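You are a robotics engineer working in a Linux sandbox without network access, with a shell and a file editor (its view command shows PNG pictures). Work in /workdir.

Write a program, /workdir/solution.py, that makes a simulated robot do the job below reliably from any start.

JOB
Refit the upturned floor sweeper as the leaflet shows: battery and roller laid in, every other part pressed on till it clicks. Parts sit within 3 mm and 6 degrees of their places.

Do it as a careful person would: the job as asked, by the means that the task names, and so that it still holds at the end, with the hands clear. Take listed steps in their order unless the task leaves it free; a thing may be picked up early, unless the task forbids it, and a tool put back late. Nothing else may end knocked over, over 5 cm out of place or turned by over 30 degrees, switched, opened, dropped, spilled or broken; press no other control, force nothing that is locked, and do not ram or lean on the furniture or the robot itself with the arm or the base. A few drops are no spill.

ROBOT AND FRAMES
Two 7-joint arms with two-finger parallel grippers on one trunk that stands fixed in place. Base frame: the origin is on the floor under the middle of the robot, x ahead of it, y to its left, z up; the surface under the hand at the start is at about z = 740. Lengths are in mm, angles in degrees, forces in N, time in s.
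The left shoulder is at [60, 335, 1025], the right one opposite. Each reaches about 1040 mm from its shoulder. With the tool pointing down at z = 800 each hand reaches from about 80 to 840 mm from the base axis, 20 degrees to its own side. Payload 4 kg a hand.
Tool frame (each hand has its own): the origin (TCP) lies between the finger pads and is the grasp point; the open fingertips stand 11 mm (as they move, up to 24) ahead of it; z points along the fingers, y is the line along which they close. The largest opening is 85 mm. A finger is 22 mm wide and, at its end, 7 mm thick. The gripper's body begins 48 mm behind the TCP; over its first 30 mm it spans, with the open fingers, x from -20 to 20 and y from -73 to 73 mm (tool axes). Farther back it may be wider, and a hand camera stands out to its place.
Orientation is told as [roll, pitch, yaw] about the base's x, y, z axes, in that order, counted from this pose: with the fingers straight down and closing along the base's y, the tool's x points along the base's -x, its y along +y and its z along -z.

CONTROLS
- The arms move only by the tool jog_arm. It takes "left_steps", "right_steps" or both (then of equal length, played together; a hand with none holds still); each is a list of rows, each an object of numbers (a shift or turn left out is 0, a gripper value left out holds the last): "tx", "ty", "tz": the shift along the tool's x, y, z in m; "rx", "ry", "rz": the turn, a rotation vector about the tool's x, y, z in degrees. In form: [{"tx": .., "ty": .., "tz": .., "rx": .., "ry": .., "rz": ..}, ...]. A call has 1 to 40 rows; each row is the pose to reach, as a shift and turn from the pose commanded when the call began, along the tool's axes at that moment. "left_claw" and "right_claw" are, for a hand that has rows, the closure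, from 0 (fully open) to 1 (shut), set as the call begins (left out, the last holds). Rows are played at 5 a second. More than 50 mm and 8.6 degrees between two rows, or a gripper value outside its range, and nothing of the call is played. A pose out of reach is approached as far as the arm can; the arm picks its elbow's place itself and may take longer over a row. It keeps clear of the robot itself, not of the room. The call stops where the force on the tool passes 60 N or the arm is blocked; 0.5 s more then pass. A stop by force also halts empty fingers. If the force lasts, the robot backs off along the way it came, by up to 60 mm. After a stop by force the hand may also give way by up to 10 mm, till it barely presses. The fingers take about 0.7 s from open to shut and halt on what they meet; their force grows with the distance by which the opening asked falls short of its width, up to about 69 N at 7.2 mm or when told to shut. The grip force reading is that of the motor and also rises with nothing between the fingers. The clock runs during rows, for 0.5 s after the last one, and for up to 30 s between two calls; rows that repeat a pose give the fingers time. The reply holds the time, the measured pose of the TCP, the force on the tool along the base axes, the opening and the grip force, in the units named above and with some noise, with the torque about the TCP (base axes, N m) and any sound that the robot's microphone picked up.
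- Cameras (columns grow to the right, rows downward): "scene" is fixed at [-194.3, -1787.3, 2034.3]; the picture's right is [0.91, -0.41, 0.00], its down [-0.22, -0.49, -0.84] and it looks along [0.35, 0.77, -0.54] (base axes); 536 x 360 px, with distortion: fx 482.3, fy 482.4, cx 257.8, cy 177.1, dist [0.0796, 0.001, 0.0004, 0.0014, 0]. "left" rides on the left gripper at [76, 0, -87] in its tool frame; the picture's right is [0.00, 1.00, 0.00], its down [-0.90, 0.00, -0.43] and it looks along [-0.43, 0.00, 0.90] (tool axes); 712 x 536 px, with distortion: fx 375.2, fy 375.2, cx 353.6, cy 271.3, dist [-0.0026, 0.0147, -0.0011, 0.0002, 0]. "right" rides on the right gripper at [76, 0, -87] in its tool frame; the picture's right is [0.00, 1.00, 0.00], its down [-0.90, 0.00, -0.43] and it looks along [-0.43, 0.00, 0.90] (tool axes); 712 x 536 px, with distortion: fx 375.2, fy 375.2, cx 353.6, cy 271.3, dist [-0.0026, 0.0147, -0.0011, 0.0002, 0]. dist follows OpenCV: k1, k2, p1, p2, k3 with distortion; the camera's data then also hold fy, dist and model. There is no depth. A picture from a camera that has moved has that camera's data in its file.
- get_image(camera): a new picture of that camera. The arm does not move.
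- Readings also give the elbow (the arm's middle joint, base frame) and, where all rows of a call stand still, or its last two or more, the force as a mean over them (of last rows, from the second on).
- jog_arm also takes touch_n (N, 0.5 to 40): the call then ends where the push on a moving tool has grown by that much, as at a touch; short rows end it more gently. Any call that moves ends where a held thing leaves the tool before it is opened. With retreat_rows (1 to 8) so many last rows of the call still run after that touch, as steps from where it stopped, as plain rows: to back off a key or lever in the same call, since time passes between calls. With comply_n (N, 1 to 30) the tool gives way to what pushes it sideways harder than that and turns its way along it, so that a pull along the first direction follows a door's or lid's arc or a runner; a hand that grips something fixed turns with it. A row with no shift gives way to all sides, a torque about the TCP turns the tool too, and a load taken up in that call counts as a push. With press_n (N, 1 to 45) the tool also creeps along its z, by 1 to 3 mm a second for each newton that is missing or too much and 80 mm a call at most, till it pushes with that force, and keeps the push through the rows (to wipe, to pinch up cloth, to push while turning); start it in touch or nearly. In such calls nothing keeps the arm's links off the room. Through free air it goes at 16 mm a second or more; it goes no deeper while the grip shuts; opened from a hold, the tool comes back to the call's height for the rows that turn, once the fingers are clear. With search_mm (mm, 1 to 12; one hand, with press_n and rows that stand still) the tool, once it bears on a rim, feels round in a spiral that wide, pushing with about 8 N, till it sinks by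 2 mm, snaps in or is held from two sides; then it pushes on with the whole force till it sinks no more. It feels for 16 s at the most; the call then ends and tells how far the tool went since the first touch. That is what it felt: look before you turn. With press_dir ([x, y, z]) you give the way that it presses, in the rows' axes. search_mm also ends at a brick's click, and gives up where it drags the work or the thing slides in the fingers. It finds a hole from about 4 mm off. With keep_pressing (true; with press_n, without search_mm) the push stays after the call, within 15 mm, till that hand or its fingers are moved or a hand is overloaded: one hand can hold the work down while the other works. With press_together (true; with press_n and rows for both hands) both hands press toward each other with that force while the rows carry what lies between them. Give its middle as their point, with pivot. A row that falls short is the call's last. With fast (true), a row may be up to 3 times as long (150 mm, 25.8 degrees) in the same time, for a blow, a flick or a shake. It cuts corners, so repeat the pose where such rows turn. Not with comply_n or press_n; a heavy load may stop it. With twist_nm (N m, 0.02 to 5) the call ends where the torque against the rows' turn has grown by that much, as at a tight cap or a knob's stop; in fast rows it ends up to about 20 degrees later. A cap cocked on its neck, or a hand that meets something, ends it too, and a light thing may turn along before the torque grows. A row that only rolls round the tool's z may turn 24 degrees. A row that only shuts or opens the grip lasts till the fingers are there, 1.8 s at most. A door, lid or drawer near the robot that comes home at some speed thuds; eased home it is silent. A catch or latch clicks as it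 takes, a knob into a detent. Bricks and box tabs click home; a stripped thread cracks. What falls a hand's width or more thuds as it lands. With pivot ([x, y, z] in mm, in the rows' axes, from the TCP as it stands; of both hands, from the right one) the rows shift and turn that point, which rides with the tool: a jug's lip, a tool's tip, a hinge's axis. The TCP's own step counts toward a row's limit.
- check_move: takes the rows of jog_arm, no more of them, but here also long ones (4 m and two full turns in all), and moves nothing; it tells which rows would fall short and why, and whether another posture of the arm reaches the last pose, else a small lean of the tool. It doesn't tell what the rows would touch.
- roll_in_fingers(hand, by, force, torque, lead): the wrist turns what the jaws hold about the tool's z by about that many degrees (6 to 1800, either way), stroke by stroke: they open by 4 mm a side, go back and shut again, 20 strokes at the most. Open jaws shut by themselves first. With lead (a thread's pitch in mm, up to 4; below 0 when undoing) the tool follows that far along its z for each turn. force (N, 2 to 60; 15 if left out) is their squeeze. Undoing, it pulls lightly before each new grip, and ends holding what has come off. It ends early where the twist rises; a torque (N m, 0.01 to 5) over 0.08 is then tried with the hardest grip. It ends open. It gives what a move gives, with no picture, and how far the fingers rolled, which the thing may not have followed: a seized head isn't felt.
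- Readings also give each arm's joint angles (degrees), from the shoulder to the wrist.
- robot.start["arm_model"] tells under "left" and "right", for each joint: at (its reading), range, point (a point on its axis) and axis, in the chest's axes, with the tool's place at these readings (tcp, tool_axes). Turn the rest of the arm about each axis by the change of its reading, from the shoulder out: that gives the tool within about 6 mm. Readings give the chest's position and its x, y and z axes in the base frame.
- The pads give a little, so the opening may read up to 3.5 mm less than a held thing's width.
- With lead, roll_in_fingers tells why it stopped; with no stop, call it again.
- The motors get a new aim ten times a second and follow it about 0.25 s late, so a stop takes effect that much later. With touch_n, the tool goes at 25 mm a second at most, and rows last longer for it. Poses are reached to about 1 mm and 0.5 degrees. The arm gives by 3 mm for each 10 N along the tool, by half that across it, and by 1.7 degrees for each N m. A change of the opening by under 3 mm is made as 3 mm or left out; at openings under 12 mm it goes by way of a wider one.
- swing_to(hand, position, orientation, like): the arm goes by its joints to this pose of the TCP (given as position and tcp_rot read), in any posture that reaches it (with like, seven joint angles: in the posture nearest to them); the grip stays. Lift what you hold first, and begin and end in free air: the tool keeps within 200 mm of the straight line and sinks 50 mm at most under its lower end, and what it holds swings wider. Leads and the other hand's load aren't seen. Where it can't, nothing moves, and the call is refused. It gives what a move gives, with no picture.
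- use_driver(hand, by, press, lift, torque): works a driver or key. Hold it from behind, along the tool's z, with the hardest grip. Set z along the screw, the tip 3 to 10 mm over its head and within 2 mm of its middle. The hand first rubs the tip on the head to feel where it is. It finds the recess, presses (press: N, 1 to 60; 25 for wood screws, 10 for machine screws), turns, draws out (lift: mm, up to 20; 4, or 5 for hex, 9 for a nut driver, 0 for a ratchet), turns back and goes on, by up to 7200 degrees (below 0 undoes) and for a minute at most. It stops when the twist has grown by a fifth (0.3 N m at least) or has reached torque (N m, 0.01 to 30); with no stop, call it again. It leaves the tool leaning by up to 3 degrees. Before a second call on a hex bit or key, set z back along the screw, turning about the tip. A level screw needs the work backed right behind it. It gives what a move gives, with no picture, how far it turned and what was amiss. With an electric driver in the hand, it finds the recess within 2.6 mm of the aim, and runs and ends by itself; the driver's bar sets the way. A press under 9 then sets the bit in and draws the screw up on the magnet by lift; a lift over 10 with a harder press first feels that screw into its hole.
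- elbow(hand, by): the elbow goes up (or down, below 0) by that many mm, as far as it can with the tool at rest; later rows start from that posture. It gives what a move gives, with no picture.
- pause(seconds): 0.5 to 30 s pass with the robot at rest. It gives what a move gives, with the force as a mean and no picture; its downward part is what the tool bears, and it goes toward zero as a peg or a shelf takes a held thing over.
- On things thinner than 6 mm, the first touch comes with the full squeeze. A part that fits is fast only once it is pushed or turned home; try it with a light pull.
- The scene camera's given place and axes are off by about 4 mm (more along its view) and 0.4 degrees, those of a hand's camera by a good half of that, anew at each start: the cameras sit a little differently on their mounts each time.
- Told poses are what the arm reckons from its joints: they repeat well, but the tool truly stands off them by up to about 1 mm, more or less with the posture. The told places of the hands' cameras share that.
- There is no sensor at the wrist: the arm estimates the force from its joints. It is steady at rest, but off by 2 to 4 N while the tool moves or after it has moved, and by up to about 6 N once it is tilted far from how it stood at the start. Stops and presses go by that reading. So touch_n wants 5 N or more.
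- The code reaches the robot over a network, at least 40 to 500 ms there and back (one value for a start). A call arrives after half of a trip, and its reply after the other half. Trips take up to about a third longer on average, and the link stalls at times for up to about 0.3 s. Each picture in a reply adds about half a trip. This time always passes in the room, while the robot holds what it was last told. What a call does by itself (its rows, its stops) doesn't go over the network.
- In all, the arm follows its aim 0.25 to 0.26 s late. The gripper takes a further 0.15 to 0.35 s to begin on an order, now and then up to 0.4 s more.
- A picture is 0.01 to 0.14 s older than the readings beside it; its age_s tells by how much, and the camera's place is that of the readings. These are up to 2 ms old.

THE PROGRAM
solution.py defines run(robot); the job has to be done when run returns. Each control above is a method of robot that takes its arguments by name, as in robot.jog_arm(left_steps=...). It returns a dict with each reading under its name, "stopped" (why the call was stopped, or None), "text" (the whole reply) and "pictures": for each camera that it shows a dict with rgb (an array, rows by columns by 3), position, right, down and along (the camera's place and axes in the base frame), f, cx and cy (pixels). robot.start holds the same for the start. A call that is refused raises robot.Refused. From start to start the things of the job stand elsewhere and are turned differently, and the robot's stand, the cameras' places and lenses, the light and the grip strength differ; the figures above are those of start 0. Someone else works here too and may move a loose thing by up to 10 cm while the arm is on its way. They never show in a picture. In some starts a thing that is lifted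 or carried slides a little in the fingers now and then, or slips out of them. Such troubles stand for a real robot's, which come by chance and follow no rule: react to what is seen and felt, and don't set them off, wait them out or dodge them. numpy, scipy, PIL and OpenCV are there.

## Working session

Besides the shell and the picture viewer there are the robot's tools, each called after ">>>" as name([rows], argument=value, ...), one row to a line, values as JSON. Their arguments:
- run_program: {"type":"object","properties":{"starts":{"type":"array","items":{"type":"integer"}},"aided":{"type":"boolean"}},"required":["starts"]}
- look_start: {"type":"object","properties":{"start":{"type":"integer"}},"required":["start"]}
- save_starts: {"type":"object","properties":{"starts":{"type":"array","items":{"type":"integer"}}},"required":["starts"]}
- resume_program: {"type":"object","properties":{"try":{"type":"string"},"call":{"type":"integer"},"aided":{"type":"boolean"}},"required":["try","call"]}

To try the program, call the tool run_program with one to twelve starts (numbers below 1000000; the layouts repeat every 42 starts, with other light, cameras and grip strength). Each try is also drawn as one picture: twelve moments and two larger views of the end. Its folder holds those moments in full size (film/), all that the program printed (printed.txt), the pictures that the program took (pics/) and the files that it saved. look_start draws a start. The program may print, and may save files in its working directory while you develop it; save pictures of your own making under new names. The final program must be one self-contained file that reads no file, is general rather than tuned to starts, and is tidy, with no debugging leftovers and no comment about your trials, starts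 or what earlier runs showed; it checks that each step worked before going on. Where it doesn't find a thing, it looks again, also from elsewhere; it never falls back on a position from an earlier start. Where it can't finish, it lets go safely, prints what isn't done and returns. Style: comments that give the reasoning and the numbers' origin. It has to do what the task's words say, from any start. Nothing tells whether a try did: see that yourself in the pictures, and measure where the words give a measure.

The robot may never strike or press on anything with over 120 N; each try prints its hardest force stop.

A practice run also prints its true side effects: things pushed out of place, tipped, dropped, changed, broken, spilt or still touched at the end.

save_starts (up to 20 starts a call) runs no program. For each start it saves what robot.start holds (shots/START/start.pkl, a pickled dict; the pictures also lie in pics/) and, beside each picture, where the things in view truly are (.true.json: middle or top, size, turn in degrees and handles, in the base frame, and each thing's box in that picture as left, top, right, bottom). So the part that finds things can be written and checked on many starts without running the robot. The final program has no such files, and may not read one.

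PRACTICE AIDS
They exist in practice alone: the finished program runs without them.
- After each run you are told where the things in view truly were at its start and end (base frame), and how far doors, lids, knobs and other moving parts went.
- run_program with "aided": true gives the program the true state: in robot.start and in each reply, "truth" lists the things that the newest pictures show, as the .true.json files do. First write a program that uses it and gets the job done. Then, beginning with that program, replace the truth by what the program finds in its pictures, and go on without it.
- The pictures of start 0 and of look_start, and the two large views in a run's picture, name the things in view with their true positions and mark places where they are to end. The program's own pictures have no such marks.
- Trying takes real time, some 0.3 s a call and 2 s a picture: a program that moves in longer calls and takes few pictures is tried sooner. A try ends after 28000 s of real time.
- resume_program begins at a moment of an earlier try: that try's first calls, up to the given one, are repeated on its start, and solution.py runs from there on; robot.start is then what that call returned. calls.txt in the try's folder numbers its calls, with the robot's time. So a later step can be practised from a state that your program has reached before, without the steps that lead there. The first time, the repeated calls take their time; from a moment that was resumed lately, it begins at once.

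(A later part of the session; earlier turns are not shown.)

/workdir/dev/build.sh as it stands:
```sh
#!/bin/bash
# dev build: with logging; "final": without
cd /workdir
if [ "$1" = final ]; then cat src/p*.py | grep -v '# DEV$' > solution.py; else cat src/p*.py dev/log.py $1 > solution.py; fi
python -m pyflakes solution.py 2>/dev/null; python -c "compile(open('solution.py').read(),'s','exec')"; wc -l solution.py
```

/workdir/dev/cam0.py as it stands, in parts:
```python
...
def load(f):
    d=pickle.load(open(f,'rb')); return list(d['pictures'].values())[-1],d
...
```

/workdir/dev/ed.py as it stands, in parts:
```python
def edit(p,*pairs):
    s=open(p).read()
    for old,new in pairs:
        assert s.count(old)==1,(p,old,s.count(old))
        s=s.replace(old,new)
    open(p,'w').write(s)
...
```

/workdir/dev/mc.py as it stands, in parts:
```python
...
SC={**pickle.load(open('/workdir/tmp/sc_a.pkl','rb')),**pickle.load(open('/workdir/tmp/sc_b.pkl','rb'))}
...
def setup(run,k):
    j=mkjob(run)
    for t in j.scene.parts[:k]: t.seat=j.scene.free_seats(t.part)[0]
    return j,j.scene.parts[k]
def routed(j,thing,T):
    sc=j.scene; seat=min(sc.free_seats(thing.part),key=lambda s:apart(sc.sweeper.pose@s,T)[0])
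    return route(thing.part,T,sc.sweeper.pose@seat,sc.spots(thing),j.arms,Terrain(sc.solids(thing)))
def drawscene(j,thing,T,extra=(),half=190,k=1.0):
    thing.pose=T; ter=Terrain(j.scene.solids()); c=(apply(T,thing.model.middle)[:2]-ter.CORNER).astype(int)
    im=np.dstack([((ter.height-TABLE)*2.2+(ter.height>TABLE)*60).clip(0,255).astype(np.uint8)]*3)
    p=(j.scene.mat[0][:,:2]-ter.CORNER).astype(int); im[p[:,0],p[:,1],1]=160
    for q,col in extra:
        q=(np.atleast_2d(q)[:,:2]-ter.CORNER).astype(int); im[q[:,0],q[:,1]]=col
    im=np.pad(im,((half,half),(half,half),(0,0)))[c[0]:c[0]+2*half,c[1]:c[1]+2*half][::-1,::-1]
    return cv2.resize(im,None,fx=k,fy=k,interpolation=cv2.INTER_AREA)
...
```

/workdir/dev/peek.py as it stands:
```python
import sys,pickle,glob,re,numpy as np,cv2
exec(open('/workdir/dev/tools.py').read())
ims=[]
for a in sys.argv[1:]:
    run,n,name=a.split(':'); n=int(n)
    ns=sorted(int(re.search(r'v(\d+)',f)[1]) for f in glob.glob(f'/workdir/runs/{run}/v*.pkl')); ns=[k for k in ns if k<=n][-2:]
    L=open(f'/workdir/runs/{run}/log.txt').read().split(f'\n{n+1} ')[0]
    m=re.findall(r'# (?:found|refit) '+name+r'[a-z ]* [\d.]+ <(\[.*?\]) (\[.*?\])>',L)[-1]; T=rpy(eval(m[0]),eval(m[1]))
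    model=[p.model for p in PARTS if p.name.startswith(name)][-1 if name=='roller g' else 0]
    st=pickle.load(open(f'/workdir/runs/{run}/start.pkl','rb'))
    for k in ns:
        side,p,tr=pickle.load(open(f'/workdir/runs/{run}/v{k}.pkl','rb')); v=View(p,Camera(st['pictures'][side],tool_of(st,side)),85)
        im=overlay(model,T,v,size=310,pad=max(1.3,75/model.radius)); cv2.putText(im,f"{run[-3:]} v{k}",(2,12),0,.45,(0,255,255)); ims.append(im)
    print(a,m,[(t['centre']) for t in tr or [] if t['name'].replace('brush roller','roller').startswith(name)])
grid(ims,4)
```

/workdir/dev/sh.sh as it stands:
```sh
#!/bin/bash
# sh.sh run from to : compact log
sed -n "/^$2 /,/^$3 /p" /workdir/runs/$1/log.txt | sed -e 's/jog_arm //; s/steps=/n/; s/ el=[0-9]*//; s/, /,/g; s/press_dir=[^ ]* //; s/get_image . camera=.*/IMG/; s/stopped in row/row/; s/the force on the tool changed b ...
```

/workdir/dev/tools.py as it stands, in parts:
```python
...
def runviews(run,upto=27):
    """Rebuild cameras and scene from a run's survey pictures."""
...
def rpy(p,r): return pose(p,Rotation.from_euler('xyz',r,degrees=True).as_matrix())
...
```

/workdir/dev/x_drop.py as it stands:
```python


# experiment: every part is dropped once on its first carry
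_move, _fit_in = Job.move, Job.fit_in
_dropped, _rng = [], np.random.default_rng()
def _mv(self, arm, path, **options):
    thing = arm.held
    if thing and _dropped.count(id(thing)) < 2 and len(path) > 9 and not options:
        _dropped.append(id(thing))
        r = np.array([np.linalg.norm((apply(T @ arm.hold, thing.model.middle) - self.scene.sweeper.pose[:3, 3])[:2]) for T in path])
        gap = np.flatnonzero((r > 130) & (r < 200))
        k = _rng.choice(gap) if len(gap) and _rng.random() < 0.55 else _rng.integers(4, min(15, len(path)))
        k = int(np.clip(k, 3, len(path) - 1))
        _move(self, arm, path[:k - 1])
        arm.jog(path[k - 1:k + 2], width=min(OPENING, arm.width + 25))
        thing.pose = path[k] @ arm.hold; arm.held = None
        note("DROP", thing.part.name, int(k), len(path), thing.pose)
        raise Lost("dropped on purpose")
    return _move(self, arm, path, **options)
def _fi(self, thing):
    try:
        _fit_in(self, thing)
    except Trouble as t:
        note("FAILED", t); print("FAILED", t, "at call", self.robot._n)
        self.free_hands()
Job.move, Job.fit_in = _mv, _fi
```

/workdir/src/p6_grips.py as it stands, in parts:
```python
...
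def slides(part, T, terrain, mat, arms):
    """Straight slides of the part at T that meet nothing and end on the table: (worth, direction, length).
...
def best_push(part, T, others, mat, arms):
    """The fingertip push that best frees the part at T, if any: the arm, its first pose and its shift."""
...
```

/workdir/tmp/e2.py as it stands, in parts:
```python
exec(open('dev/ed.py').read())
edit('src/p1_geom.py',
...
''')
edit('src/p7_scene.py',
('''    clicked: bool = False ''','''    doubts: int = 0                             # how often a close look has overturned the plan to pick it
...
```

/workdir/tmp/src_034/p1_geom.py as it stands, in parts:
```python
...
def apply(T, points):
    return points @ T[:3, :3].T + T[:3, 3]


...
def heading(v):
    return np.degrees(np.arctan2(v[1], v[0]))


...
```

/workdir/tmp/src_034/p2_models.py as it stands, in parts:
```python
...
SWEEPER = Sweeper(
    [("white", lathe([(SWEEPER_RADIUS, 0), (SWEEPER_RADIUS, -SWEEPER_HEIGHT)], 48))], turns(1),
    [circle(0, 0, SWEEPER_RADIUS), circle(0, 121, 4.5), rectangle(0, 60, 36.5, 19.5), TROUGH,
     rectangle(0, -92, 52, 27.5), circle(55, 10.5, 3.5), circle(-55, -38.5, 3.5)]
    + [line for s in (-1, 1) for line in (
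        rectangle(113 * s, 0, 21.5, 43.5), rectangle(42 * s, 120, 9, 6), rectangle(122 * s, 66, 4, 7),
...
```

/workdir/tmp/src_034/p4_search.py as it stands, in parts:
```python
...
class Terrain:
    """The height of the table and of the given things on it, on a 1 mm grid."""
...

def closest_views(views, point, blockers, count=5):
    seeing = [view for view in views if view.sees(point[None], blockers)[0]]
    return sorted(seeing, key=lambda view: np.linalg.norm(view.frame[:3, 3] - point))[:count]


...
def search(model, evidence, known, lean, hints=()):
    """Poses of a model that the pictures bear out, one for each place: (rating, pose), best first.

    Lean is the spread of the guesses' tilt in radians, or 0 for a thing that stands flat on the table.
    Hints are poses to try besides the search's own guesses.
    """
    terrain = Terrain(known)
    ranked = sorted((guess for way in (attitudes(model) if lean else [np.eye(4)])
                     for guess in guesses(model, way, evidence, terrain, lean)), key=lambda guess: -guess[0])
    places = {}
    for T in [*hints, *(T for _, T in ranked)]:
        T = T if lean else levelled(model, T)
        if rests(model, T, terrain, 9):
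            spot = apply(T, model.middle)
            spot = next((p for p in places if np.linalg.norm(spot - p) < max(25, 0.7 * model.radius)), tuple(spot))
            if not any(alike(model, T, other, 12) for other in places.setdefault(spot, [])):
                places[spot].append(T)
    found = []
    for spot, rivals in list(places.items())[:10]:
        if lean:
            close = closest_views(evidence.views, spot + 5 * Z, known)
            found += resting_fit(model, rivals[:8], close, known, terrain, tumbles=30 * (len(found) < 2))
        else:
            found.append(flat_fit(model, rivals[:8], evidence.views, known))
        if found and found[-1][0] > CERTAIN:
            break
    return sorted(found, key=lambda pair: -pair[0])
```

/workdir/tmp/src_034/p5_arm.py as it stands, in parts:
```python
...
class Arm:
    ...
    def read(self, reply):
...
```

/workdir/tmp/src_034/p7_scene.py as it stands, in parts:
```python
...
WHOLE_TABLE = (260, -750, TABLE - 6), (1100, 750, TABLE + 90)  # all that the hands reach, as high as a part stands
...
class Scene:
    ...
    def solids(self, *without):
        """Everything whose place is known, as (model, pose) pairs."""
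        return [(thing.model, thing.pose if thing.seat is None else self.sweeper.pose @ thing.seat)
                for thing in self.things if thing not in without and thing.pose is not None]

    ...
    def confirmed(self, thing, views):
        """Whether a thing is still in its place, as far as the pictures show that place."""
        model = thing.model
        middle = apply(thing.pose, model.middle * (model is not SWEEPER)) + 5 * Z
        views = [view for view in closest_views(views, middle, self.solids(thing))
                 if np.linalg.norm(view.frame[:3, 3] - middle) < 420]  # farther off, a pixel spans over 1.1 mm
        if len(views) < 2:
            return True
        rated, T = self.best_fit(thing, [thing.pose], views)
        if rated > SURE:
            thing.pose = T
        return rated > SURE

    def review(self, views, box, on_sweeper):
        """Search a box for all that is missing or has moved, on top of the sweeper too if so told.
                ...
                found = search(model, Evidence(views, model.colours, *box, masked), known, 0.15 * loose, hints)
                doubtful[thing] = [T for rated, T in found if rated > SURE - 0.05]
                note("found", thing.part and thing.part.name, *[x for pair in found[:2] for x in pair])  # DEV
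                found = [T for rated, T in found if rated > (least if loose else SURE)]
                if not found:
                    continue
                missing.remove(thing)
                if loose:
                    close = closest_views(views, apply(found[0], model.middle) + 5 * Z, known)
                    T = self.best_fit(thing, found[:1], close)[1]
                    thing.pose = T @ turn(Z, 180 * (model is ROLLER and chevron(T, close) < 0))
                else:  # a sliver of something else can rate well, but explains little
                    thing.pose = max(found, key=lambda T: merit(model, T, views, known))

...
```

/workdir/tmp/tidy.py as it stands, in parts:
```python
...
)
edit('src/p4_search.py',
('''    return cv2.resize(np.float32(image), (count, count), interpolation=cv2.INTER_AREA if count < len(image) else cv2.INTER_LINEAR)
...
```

```bash
cd /workdir && dev/sh.sh 036_start194 132 168 190 | grep -v IMG | head -50; python dev/peek.py 036_start194:143:roller 036_start211:98:"battery c" 2>&1 | cut -c1-200
```

```text
132 l n3 claw=0.32 p=[512.6,204.4,872.5] r=[4.8,-9.6,68.3] F=[-1.5,1.0,-1.9] w=58.0 j=[15,36,-11,92,18,59,77]
# DROP roller 4 14 <[504.7,228.3,849.2] [-6.2,10.8,-115.0]>
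# TROUBLE dropped on purpose
133 l n1 claw=0.21 p=[512.2,205.0,872.6] r=[4.8,-9.6,68.3] F=[-1.7,0.7,-1.5] w=66.8 j=[15,36,-11,92,18,59,77]
134 l n3 p=[512.8,197.7,907.1] r=[4.7,-9.6,68.3] F=[0.1,0.2,0.2] w=66.8 j=[15,34,-12,89,18,65,78]
135 l n5 claw=0.00 p=[513.2,198.4,926.2] r=[4.8,-9.6,68.3] F=[-1.6,1.1,-0.1] w=84.8 j=[15,32,-12,87,17,68,79]
136 l n9 p=[473.9,202.7,970.4] r=[-0.1,0.1,40.1] F=[-0.2,0.2,0.8] w=84.8 j=[0,23,-24,94,10,65,113]
138 l n20 p=[542.7,214.3,970.5] r=[0.1,0.2,160.0] F=[0.9,-0.9,-0.7] w=84.8 j=[16,29,4,83,-2,69,8]
140 l n20 p=[498.1,267.6,970.5] r=[0.3,0.0,-80.2] F=[0.7,1.0,0.7] w=84.8 j=[32,24,34,94,-14,66,-94]
# found roller 0.76 <[519.0,239.5,768.3] [54.7,-9.7,44.2]> 0.11 <[540.5,50.1,818.0] [-0.0,-0.0,-89.1]>
# state roller [186.9,-33.7,55.3,44.0] False
# route roller left 33.40 <[548.6,260.0,787.5] [25.6,17.6,56.9]> <[779.0,300.0,756.7] [-30.0,0.0,30.0]>
142 l n27 p=[548.1,263.3,871.5] r=[19.5,-9.7,114.2] F=[-1.4,-1.3,-1.4] w=84.8 j=[2,51,-10,65,5,86,53]
143 l n13 p=[566.5,259.1,831.7] r=[26.0,17.2,57.0] F=[-1.9,-0.8,-1.4] w=84.8 j=[-2,66,-24,47,16,100,111]
# refit roller 0.77 <[519.2,239.7,768.3] [-54.8,10.2,-135.9]> [0.3,0.5]
145 l n5 claw=0.37 p=[563.6,259.7,814.2] r=[25.5,17.5,56.8] F=[-0.1,-1.2,-2.1] w=54.0 j=[-2,66,-25,50,16,98,111]
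146 l n8 touch_n=10 p=[549.1,260.4,787.1] r=[25.7,16.8,56.9] F=[-1.5,-0.3,-1.5] w=54.0 j=[-3,66,-24,55,16,92,109]
147 l n1 claw=1.00 p=[549.2,260.4,787.5] r=[25.7,16.8,56.9] F=[-1.3,-0.9,-1.2] w=33.2 j=[-3,66,-24,55,16,92,109]
148 l n39 p=[658.8,262.9,873.4] r=[2.2,-0.8,139.6] F=[-1.2,0.1,1.8] w=33.6 j=[4,50,-4,62,2,70,33] STOP row 23 (left hand): the force on the tool passed its limit at 60 N (the readings are fr
# TROUBLE the left arm did not get through: row 23 (left hand): the force on the tool passed its limit at 60 N (the readings are from after the stop); the commanded pose is now the measured 
149 l n12 p=[759.3,291.5,850.9] r=[4.0,-0.7,-157.6] F=[4.7,-1.2,18.5] w=33.2 j=[3,66,8,32,-11,82,-21] {'stops so far': '1,the hardest at 60 N'}
150 l n3 p=[762.9,293.7,846.8] r=[3.7,0.7,-156.9] F=[13.0,2.3,28.9] w=33.2 j=[4,65,8,34,-11,80,-22] {'stops so far': '1,the hardest at 60 N'}
# TROUBLE the left arm did not get through: None
151 l n4 p=[761.7,294.2,844.9] r=[4.5,2.1,-156.8] F=[1.0,-0.8,1.0] w=33.2 j=[4,63,8,39,-11,75,-21] STOP row 4 (left hand): the arm was blocked; the commanded pose is now the measured one {'s
# TROUBLE the left arm did not get through: row 4 (left hand): the arm was blocked; the commanded pose is now the measured one
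152 l n4 p=[759.4,296.5,845.7] r=[5.3,2.8,-156.4] F=[6.6,3.4,15.8] w=33.2 j=[3,61,8,42,-11,72,-21] {'stops so far': '2,the hardest at 60 N'}
153 l n3 p=[760.1,296.0,844.6] r=[4.9,3.0,-155.9] F=[13.8,8.7,28.0] w=33.2 j=[4,61,8,42,-11,72,-21] {'stops so far': '2,the hardest at 60 N'}
# TROUBLE the left arm did not get through: None
154 l n4 p=[739.1,283.5,799.3] r=[3.6,1.3,-156.5] F=[0.2,1.7,3.0] w=33.2 j=[5,62,8,49,-10,67,-21] {'stops so far': '2,the hardest at 60 N'}
# TROUBLE the left arm did not get through: None
155 l n6 p=[754.4,290.9,831.7] r=[3.5,1.5,-156.6] F=[-0.8,0.3,0.6] w=33.2 j=[4,63,8,41,-10,74,-22] {'stops so far': '2,the hardest at 60 N'}
156 l n6 touch_n=8 p=[754.0,291.3,816.0] r=[3.5,1.5,-156.6] F=[1.8,1.9,-0.4] w=33.2 j=[4,64,8,42,-10,72,-22] {'stops so far': '2,the hardest at 60 N'}
# down [-0.3,-0.2,1.2]
157 l n1 claw=0.50 p=[754.1,291.3,816.1] r=[3.5,1.5,-157.1] F=[1.9,1.4,0.0] w=42.0 j=[4,64,8,42,-10,72,-21] {'stops so far': '2,the hardest at 60 N'}
158 l n3 p=[751.8,292.7,851.2] r=[3.5,1.5,-157.0] F=[0.9,0.7,-0.5] w=42.0 j=[4,62,8,41,-10,76,-21] {'stops so far': '2,the hardest at 60 N'}
159 l n5 claw=0.00 p=[752.4,292.5,871.3] r=[3.5,1.5,-157.1] F=[0.3,-0.6,-0.2] w=85.2 j=[4,61,8,38,-10,78,-22] {'stops so far': '2,the hardest at 60 N'}
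160 l n27 p=[711.8,275.6,960.6] r=[-7.8,-8.5,40.8] F=[-0.3,0.0,-0.2] w=85.2 j=[-6,45,-25,59,20,68,123] {'stops so far': '2,the hardest at 60 N'}
162 l n20 p=[778.7,288.2,973.8] r=[-3.1,10.9,159.4] F=[0.5,0.6,-0.1] w=85.2 j=[3,55,-1,33,1,81,17] {'stops so far': '2,the hardest at 60 N'}
164 l n20 p=[736.4,340.8,965.0] r=[11.1,-2.7,-80.1] F=[-0.6,-0.1,-0.5] w=85.2 j=[6,47,20,53,-17,71,-90] {'stops so far': '2,the hardest at 60 N'}
# found roller 0.71 <[736.7,279.6,756.5] [29.6,-0.1,23.4]> 0.00 <[537.5,47.9,802.0] [0.0,0.0,-91.8]>
# state roller [303.9,-45.5,29.4,64.8] False
# route roller left 33.40 <[714.6,257.0,777.7] [30.3,-13.1,15.9]> <[537.5,47.9,813.0] [0.0,0.0,-91.8]>
166 l n26 p=[722.2,278.3,878.1] r=[-16.3,-12.9,122.9] F=[-2.0,1.2,-0.1] w=85.2 j=[13,55,-3,53,24,72,37] {'stops so far': '2,the hardest at 60 N'}
167 l n20 p=[712.5,238.6,822.4] r=[30.0,-13.4,16.0] F=[-2.6,0.3,-1.3] w=85.2 j=[18,68,-13,41,43,85,127] {'stops so far': '2,the hardest at 60 N'}
036_start194:143:roller ('[519.0, 239.5, 768.3]', '[54.7, -9.7, 44.2]') [[519.0, 240.0, 769.0], [483.0, -291.0, 759.0], [516.0, 367.0, 749.0]]
036_start211:98:battery c ('[449.1, -144.5, 754.1]', '[157.9, 0.1, -8.4]') [[449.0, -145.0, 751.0]]
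```

View /workdir/tmp/a.png

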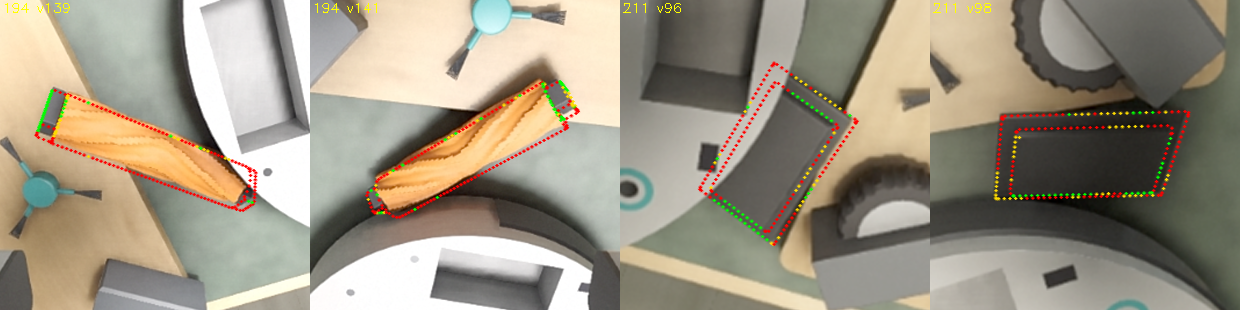

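```bash
cd /workdir && grep -m4 "# found None" runs/036_start194/log.txt | cut -c1-150; python - <<'E'
exec(open('/workdir/dev/tools.py').read())
ims=[]
for k in (161,163,165):
    side,p,tr=pickle.load(open(f'/workdir/runs/036_start194/v{k}.pkl','rb')); ims.append(cv2.resize(p['rgb'],(534,402)))
    print([(t['name'],t['centre'],t.get('size')) for t in tr if 'leaf' in t['name'] or 'pizza' in t['name']])
cv2.imwrite('tmp/a.png',np.hstack(ims)[...,::-1])
E
```

```text
# found None 0.77 <[522.4, -228.8, 740.0] [0.0, 0.0, 90.2]>
# found None 0.75 <[516.1, 367.0, 740.0] [0.0, 0.0, -86.8]>
# found None 0.79 <[852.0, -17.8, 740.0] [0.0, 0.0, -89.0]>
[('sweeper leaflet', [847.0, -18.0, 873.0], [420.0, 193.0, 265.0])]
[('sweeper leaflet', [847.0, -18.0, 873.0], [420.0, 193.0, 265.0])]
[('sweeper leaflet', [847.0, -18.0, 873.0], [420.0, 193.0, 265.0])]
```

View /workdir/tmp/a.png

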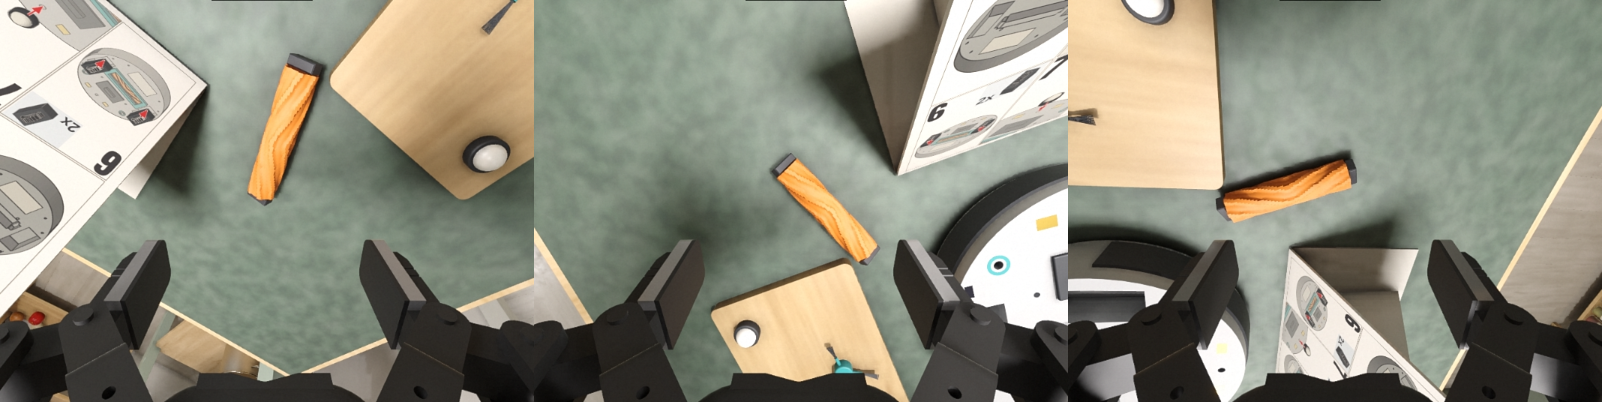

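```bash
cd /workdir && grep -E "^(14[7-9]|15[0-6]) " runs/036_start194/log.txt | sed 's/jog_arm //' | cut -c1-170; ls runs/036_start194/film | head -20; ls runs/036_start194/pics | head -5; grep -E "^ *(148|149|150|151)" runs/036_start194/calls.txt | cut -c1-300
```

```text
147 l steps=1 claw=1.00 t=420.1 p=[549.2, 260.4, 787.5] r=[25.7, 16.8, 56.9] F=[-1.3, -0.9, -1.2] w=33.2 j=[-3, 66, -24, 55, 16, 92, 109]
148 l steps=39 t=425.8 p=[658.8, 262.9, 873.4] r=[2.2, -0.8, 139.6] F=[-1.2, 0.1, 1.8] w=33.6 j=[4, 50, -4, 62, 2, 70, 33] STOP stopped in row 23 (left hand): the force o
149 l steps=12 t=429.3 p=[759.3, 291.5, 850.9] r=[4.0, -0.7, -157.6] F=[4.7, -1.2, 18.5] w=33.2 j=[3, 66, 8, 32, -11, 82, -21] {'stops so far': '1, the hardest at 60 N'}
150 l steps=3 t=430.5 p=[762.9, 293.7, 846.8] r=[3.7, 0.7, -156.9] F=[13.0, 2.3, 28.9] w=33.2 j=[4, 65, 8, 34, -11, 80, -22] {'stops so far': '1, the hardest at 60 N'}
151 l steps=4 t=432.9 p=[761.7, 294.2, 844.9] r=[4.5, 2.1, -156.8] F=[1.0, -0.8, 1.0] w=33.2 j=[4, 63, 8, 39, -11, 75, -21] STOP stopped in row 4 (left hand): the arm was
152 l steps=4 t=434.7 p=[759.4, 296.5, 845.7] r=[5.3, 2.8, -156.4] F=[6.6, 3.4, 15.8] w=33.2 j=[3, 61, 8, 42, -11, 72, -21] {'stops so far': '2, the hardest at 60 N'}
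153 l steps=3 t=436.1 p=[760.1, 296.0, 844.6] r=[4.9, 3.0, -155.9] F=[13.8, 8.7, 28.0] w=33.2 j=[4, 61, 8, 42, -11, 72, -21] {'stops so far': '2, the hardest at 60 N'}
154 l steps=4 t=438.7 p=[739.1, 283.5, 799.3] r=[3.6, 1.3, -156.5] F=[0.2, 1.7, 3.0] w=33.2 j=[5, 62, 8, 49, -10, 67, -21] {'stops so far': '2, the hardest at 60 N'}
155 l steps=6 t=441.8 p=[754.4, 290.9, 831.7] r=[3.5, 1.5, -156.6] F=[-0.8, 0.3, 0.6] w=33.2 j=[4, 63, 8, 41, -10, 74, -22] {'stops so far': '2, the hardest at 60 N'}
156 l steps=6 touch_n=8 t=443.6 p=[754.0, 291.3, 816.0] r=[3.5, 1.5, -156.6] F=[1.8, 1.9, -0.4] w=33.2 j=[4, 64, 8, 42, -10, 72, -22] {'stops so far': '2, the hardest at 
00_0s.png
01_52s.png
02_111s.png
03_169s.png
04_243s.png
05_316s.png
06_499s.png
07_622s.png
08_877s.png
09_1198s.png
10_1330s.png
11_1542s.png
000_left.json
000_left.png
000_right.json
000_right.png
000_scene.json
148 425.8 s jog_arm
149 429.3 s jog_arm
150 430.5 s jog_arm
151 432.9 s jog_arm
```

View /workdir/runs/036_start194/film.png

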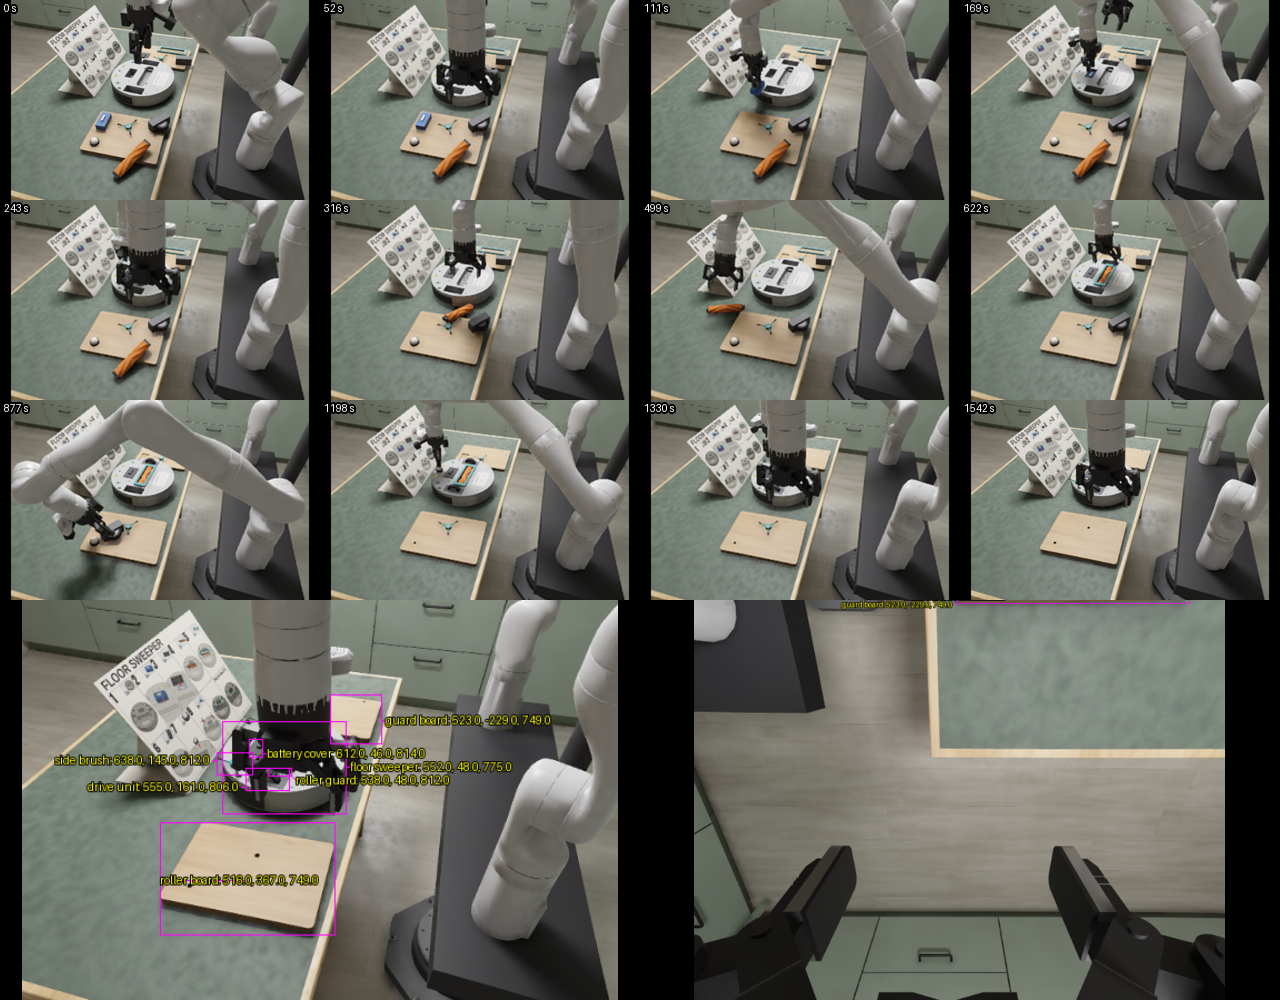

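```bash
cd /workdir && cat > solution.py <<'E'
import cv2, numpy as np
def run(robot):
    print(robot.start["text"][:1200])
    ims=[robot.get_image(camera=c)["pictures"][c]["rgb"] for c in ("scene","left")]
    cv2.imwrite("look.png", np.hstack([cv2.resize(i,(int(i.shape[1]*600/i.shape[0]),600)) for i in ims])[...,::-1])
E
```

```text
(no output)
```

>>> resume_program(try="036_start194", call=150, aided=true)

```text
start 194: the program ran to its end; ended at 431 s after 2 calls; force stops 1, the hardest at 60 N; side effects: sweeper roller is still touched; sweeper roller does not stay where it was left; picture: runs/037_start194/film.png
truly, at the start (base frame, mm): floor sweeper middle [552.0, 48.0, 775.0], turned -92.0 degrees; battery pack middle [621.0, 338.0, 776.0], turned -87.0 degrees; brush roller middle [450.0, 469.0, 774.0], turned -118.0 degrees; battery cover middle [625.0, -188.0, 761.0], turned -90.0 degrees; roller guard middle [483.0, -291.0, 759.0], turned 0.0 degrees; drive unit middle [394.0, 296.0, 779.0], turned -120.0 degrees; side brush middle [529.0, 333.0, 759.0], turned -87.0 degrees; drive unit middle [396.0, -194.0, 779.0], turned -141.0 degrees; side brush middle [533.0, -188.0, 759.0], turned -90.0 degrees; ball castor middle [613.0, 435.0, 763.0], turned -87.0 degrees; guard board middle [523.0, -229.0, 749.0], turned -90.0 degrees; roller board middle [516.0, 367.0, 749.0], turned -87.0 degrees
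truly, at the end (base frame, mm): floor sweeper middle [552.0, 48.0, 775.0], turned -92.0 degrees; brush roller middle [736.0, 279.0, 805.0], turned -153.0 degrees; battery cover middle [612.0, 46.0, 814.0], turned -92.0 degrees; roller guard middle [483.0, -291.0, 759.0], turned 0.0 degrees; drive unit middle [394.0, 296.0, 779.0], turned -121.0 degrees; side brush middle [529.0, 333.0, 759.0], turned -83.0 degrees; drive unit middle [396.0, -194.0, 779.0], turned -141.0 degrees; side brush middle [533.0, -188.0, 759.0], turned -90.0 degrees; ball castor middle [613.0, 435.0, 763.0], turned -87.0 degrees; roller board middle [516.0, 367.0, 749.0], turned -87.0 degrees; sweeper leaflet middle [847.0, -18.0, 873.0], turned -89.0 degrees; guard board middle [523.0, -229.0, 749.0], turned -90.0 degrees
time: 430.5
left_position: [762.7, 293.7, 847.0]
left_tcp_rot: [3.7, 0.7, -156.9]
left_contact_force: [13.0, 2.3, 28.9]
left_moment: [-1.19, 0.03, 0.57]
left_width: 33.2
left_finger_force: 67.2
left_joint angles: [3.5, 64.9, 8.0, 33.8, -10.6, 79.6, -21.5]
left_elbow: [441.0, 312.0, 1201.9]
right_position: [379.4, -480.4, 1080.4]
right_tcp_rot: [0.2, 0.0, -89.9]
right_contact_force: [-0.6, -0.4, -2.1]
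right_moment: [0.02, 0.01, 0.04]
right_width: 85.2
right_finger_force: 0.1
right_joint angles: [-19.9, 5.6, 6.2, 94.2, -0.7, 80.0, 116.3]
right_elbow: [98.0, -349.1, 1443.2]
left joints allow a turn about the tool's z of: [210.0, -160.0]
chest position: [-0.4, -0.3, 1024.9]
chest axes: [[1.0, 0.0, 0.0003], [0.0, 1.0, 0.0002], [-0.0003, -0.0002, 1.0]]
stops so far: 1, the hardest at 60 N
```

```bash
cd /workdir && dev/build.sh >/dev/null; find runs/037_start194 -name look.png
```

```text
runs/037_start194/look.png
```

View /workdir/runs/037_start194/look.png

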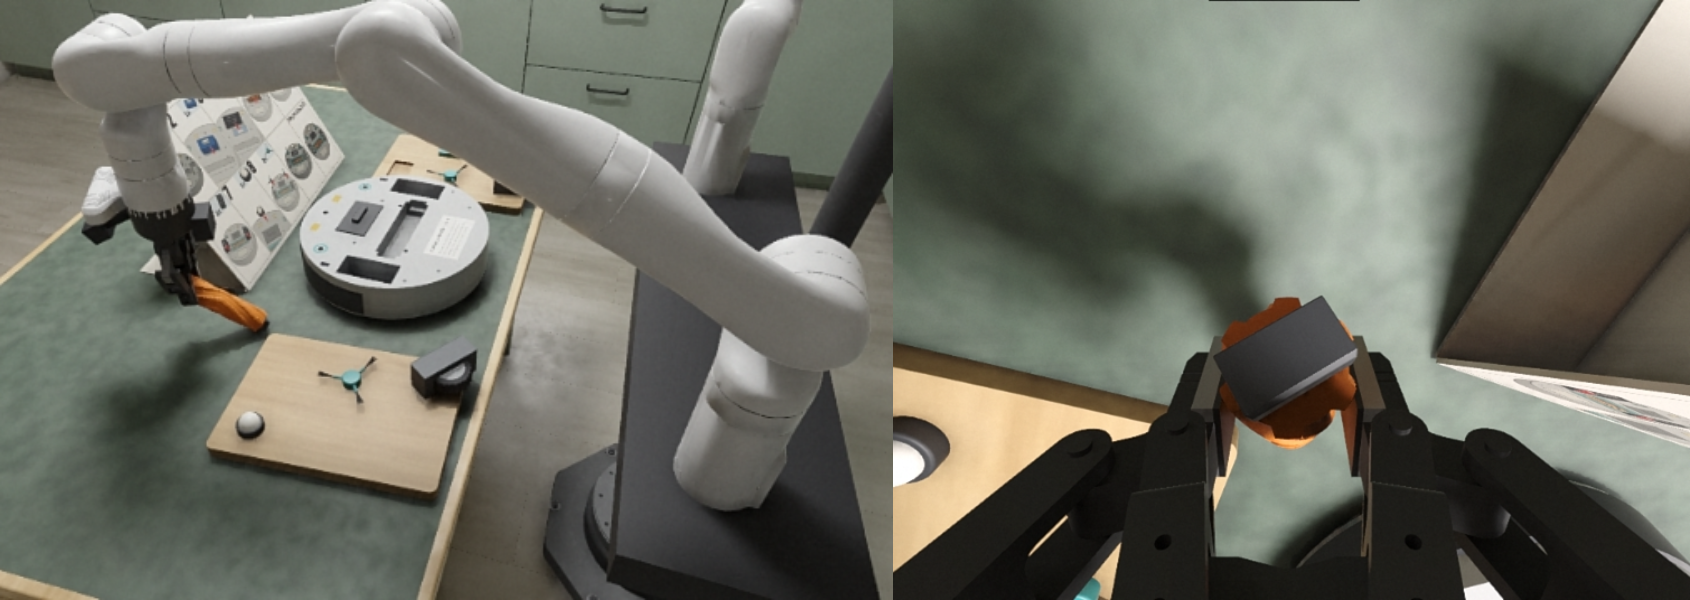

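```bash
cd /workdir && grep -n "closest_views" src/*.py && python - <<'E'
exec(open('dev/ed.py').read())
edit('src/p4_search.py',
("""def closest_views(views, point, blockers, count=5):
    seeing =""","""def closest_views(views, middle, blockers, count=5):
    \"\"\"The nearest views of a thing. They need only see just over its middle: the guard's can lie inside the roller.\"\"\"
    point = middle + 10 * Z
    seeing ="""),
("closest_views(evidence.views, spot + 5 * Z, known)","closest_views(evidence.views, spot, known)"))
edit('src/p7_scene.py',
("model.middle * (model is not SWEEPER)) + 5 * Z","model.middle * (model is not SWEEPER))"),
("apply(found[0], model.middle) + 5 * Z, known)","apply(found[0], model.middle), known)"))
E
grep -E "# (found battery c|NUDGE)" runs/036_start211/log.txt | sed -n 3,16p | cut -c1-120
cat > tmp/c211.py <<'E'
import sys; A=sys.argv[1:]; sys.argv=sys.argv[:1]
exec(open('/workdir/dev/mc.py').read())
import os
run='036_start211'; f=f'/workdir/tmp/sc_{run}.pkl'
if not os.path.exists(f):
    V,sc,truth,sv=runviews(run); sc.review(sv,WHOLE_TABLE,False); pickle.dump(([t.pose for t in sc.things],sc.mat),open(f,'wb'))
SC[run]=pickle.load(open(f,'rb')); j,thing=setup(run,1); T=rpy([449.1,-144.5,754.1],[157.9,0.1,-8.4]); thing.pose=T
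part=thing.part; ter=Terrain(j.scene.solids(thing))
leg=routed(j,thing,T); print(leg and (leg[2],(T@leg[1])[:3,3].round(),leg[3][2,:3].round(1)))
pts,bare=j.scene.mat; print([(round(a,1),round(heading(d)),l) for a,d,l in slides(part,T,ter,pts[bare>15],j.arms)])
print(best_push(part,T,j.scene.solids(thing),pts[bare>15],j.arms))
cv2.imwrite('tmp/a.png',drawscene(j,thing,T,k=1.5))
E
OMP_NUM_THREADS=1 python tmp/c211.py
```

```text
src/p4_search.py:212:def closest_views(views, point, blockers, count=5):
src/p4_search.py:309:            close = closest_views(evidence.views, spot + 5 * Z, known)
src/p7_scene.py:99:        views = [view for view in closest_views(views, middle, self.solids(thing))
src/p7_scene.py:136:                    close = closest_views(views, apply(found[0], model.middle) + 5 * Z, known)
# found battery cover 0.66 <[449.1, -144.5, 754.1] [157.9, 0.1, -8.4]> 0.51 <[451.5, 15.2, 808.3] [-2.9, 1.7, 100.3]>
# found battery cover 0.72 <[449.1, -144.1, 754.4] [158.2, 0.4, -8.4]> 0.33 <[452.9, 14.5, 818.1] [24.6, -0.2, 100.6]>
# found battery cover 0.72 <[449.1, -144.1, 754.3] [158.0, 0.2, -8.4]> 0.20 <[456.0, 10.4, 808.0] [-0.0, 0.0, 93.7]>
# found battery cover 0.72 <[449.2, -144.2, 754.4] [157.9, 0.4, -8.4]> 0.24 <[454.2, 9.5, 808.3] [0.0, -0.0, 97.5]>
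# found battery cover 0.72 <[449.0, -144.2, 754.3] [158.1, 0.2, -8.4]> 0.33 <[452.8, 14.4, 818.6] [24.7, -0.3, 100.7]>
# found battery cover 0.72 <[449.1, -144.4, 754.1] [-158.1, -0.4, 171.5]> 0.36 <[453.5, 2.3, 808.6] [0.0, 0.0, 100.5]>
# found battery cover 0.72 <[449.2, -144.4, 754.4] [158.0, 0.3, -8.4]> 0.34 <[453.1, 14.1, 818.4] [24.6, -0.2, 100.6]>
# found battery cover 0.71 <[449.3, -144.0, 754.8] [157.9, 0.4, -8.5]> 0.31 <[455.2, 2.4, 818.4] [24.5, 0.1, 100.5]>
# NUDGE <[507.5, -163.4, 789.0] [-158.0, 0.0, 60.0]> [-48.3, 12.9, 0.0]
# found battery cover 0.70 <[443.2, -142.4, 754.3] [161.1, 0.6, -5.7]> 0.32 <[455.1, 2.5, 818.2] [24.6, 0.2, 100.5]>
# NUDGE <[508.9, -151.4, 772.8] [-168.6, -18.9, 88.1]> [-80.0, 0.0, 0.0]
# found battery cover 0.72 <[375.4, -144.2, 755.5] [155.4, -0.7, -3.1]> 0.34 <[455.0, 3.0, 808.2] [0.0, 0.0, 100.5]>
# NUDGE <[351.5, -183.5, 772.2] [180.0, 8.0, 90.0]> [15.0, 26.0, 0.0]
# found battery cover 0.71 <[380.8, -130.0, 752.8] [180.0, -0.0, -9.6]> 0.35 <[453.7, 6.8, 815.6] [18.1, 0.0, 100.6]>
None
[(np.float64(3.1), 165, 70)]
None
```

View /workdir/tmp/a.png

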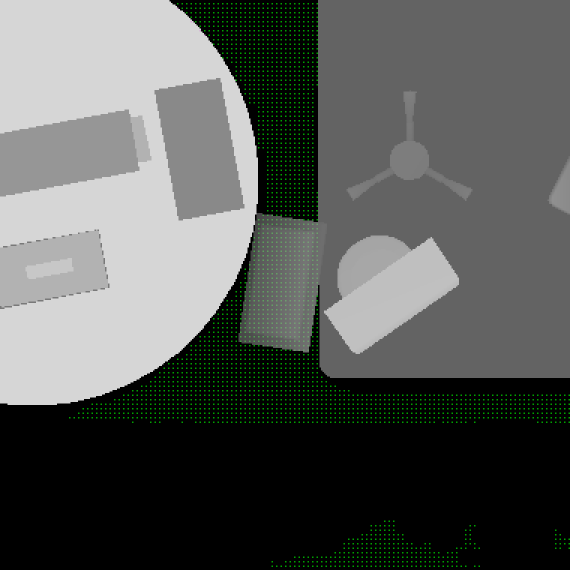

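```bash
cd /workdir && python - <<'E'
s=open('dev/x_drop.py').read()
s=s.replace("""k = _rng.choice(gap) if len(gap) and _rng.random() < 0.55 else _rng.integers(4, min(15, len(path)))""",
"""top = np.flatnonzero(r < 140)
        k = _rng.choice(top) if len(top) and _rng.random() < 0.85 else _rng.integers(4, len(path))""")
open('dev/x_drop2.py','w').write(s)
E
dev/build.sh dev/x_drop2.py
```

```text
2135 solution.py
```

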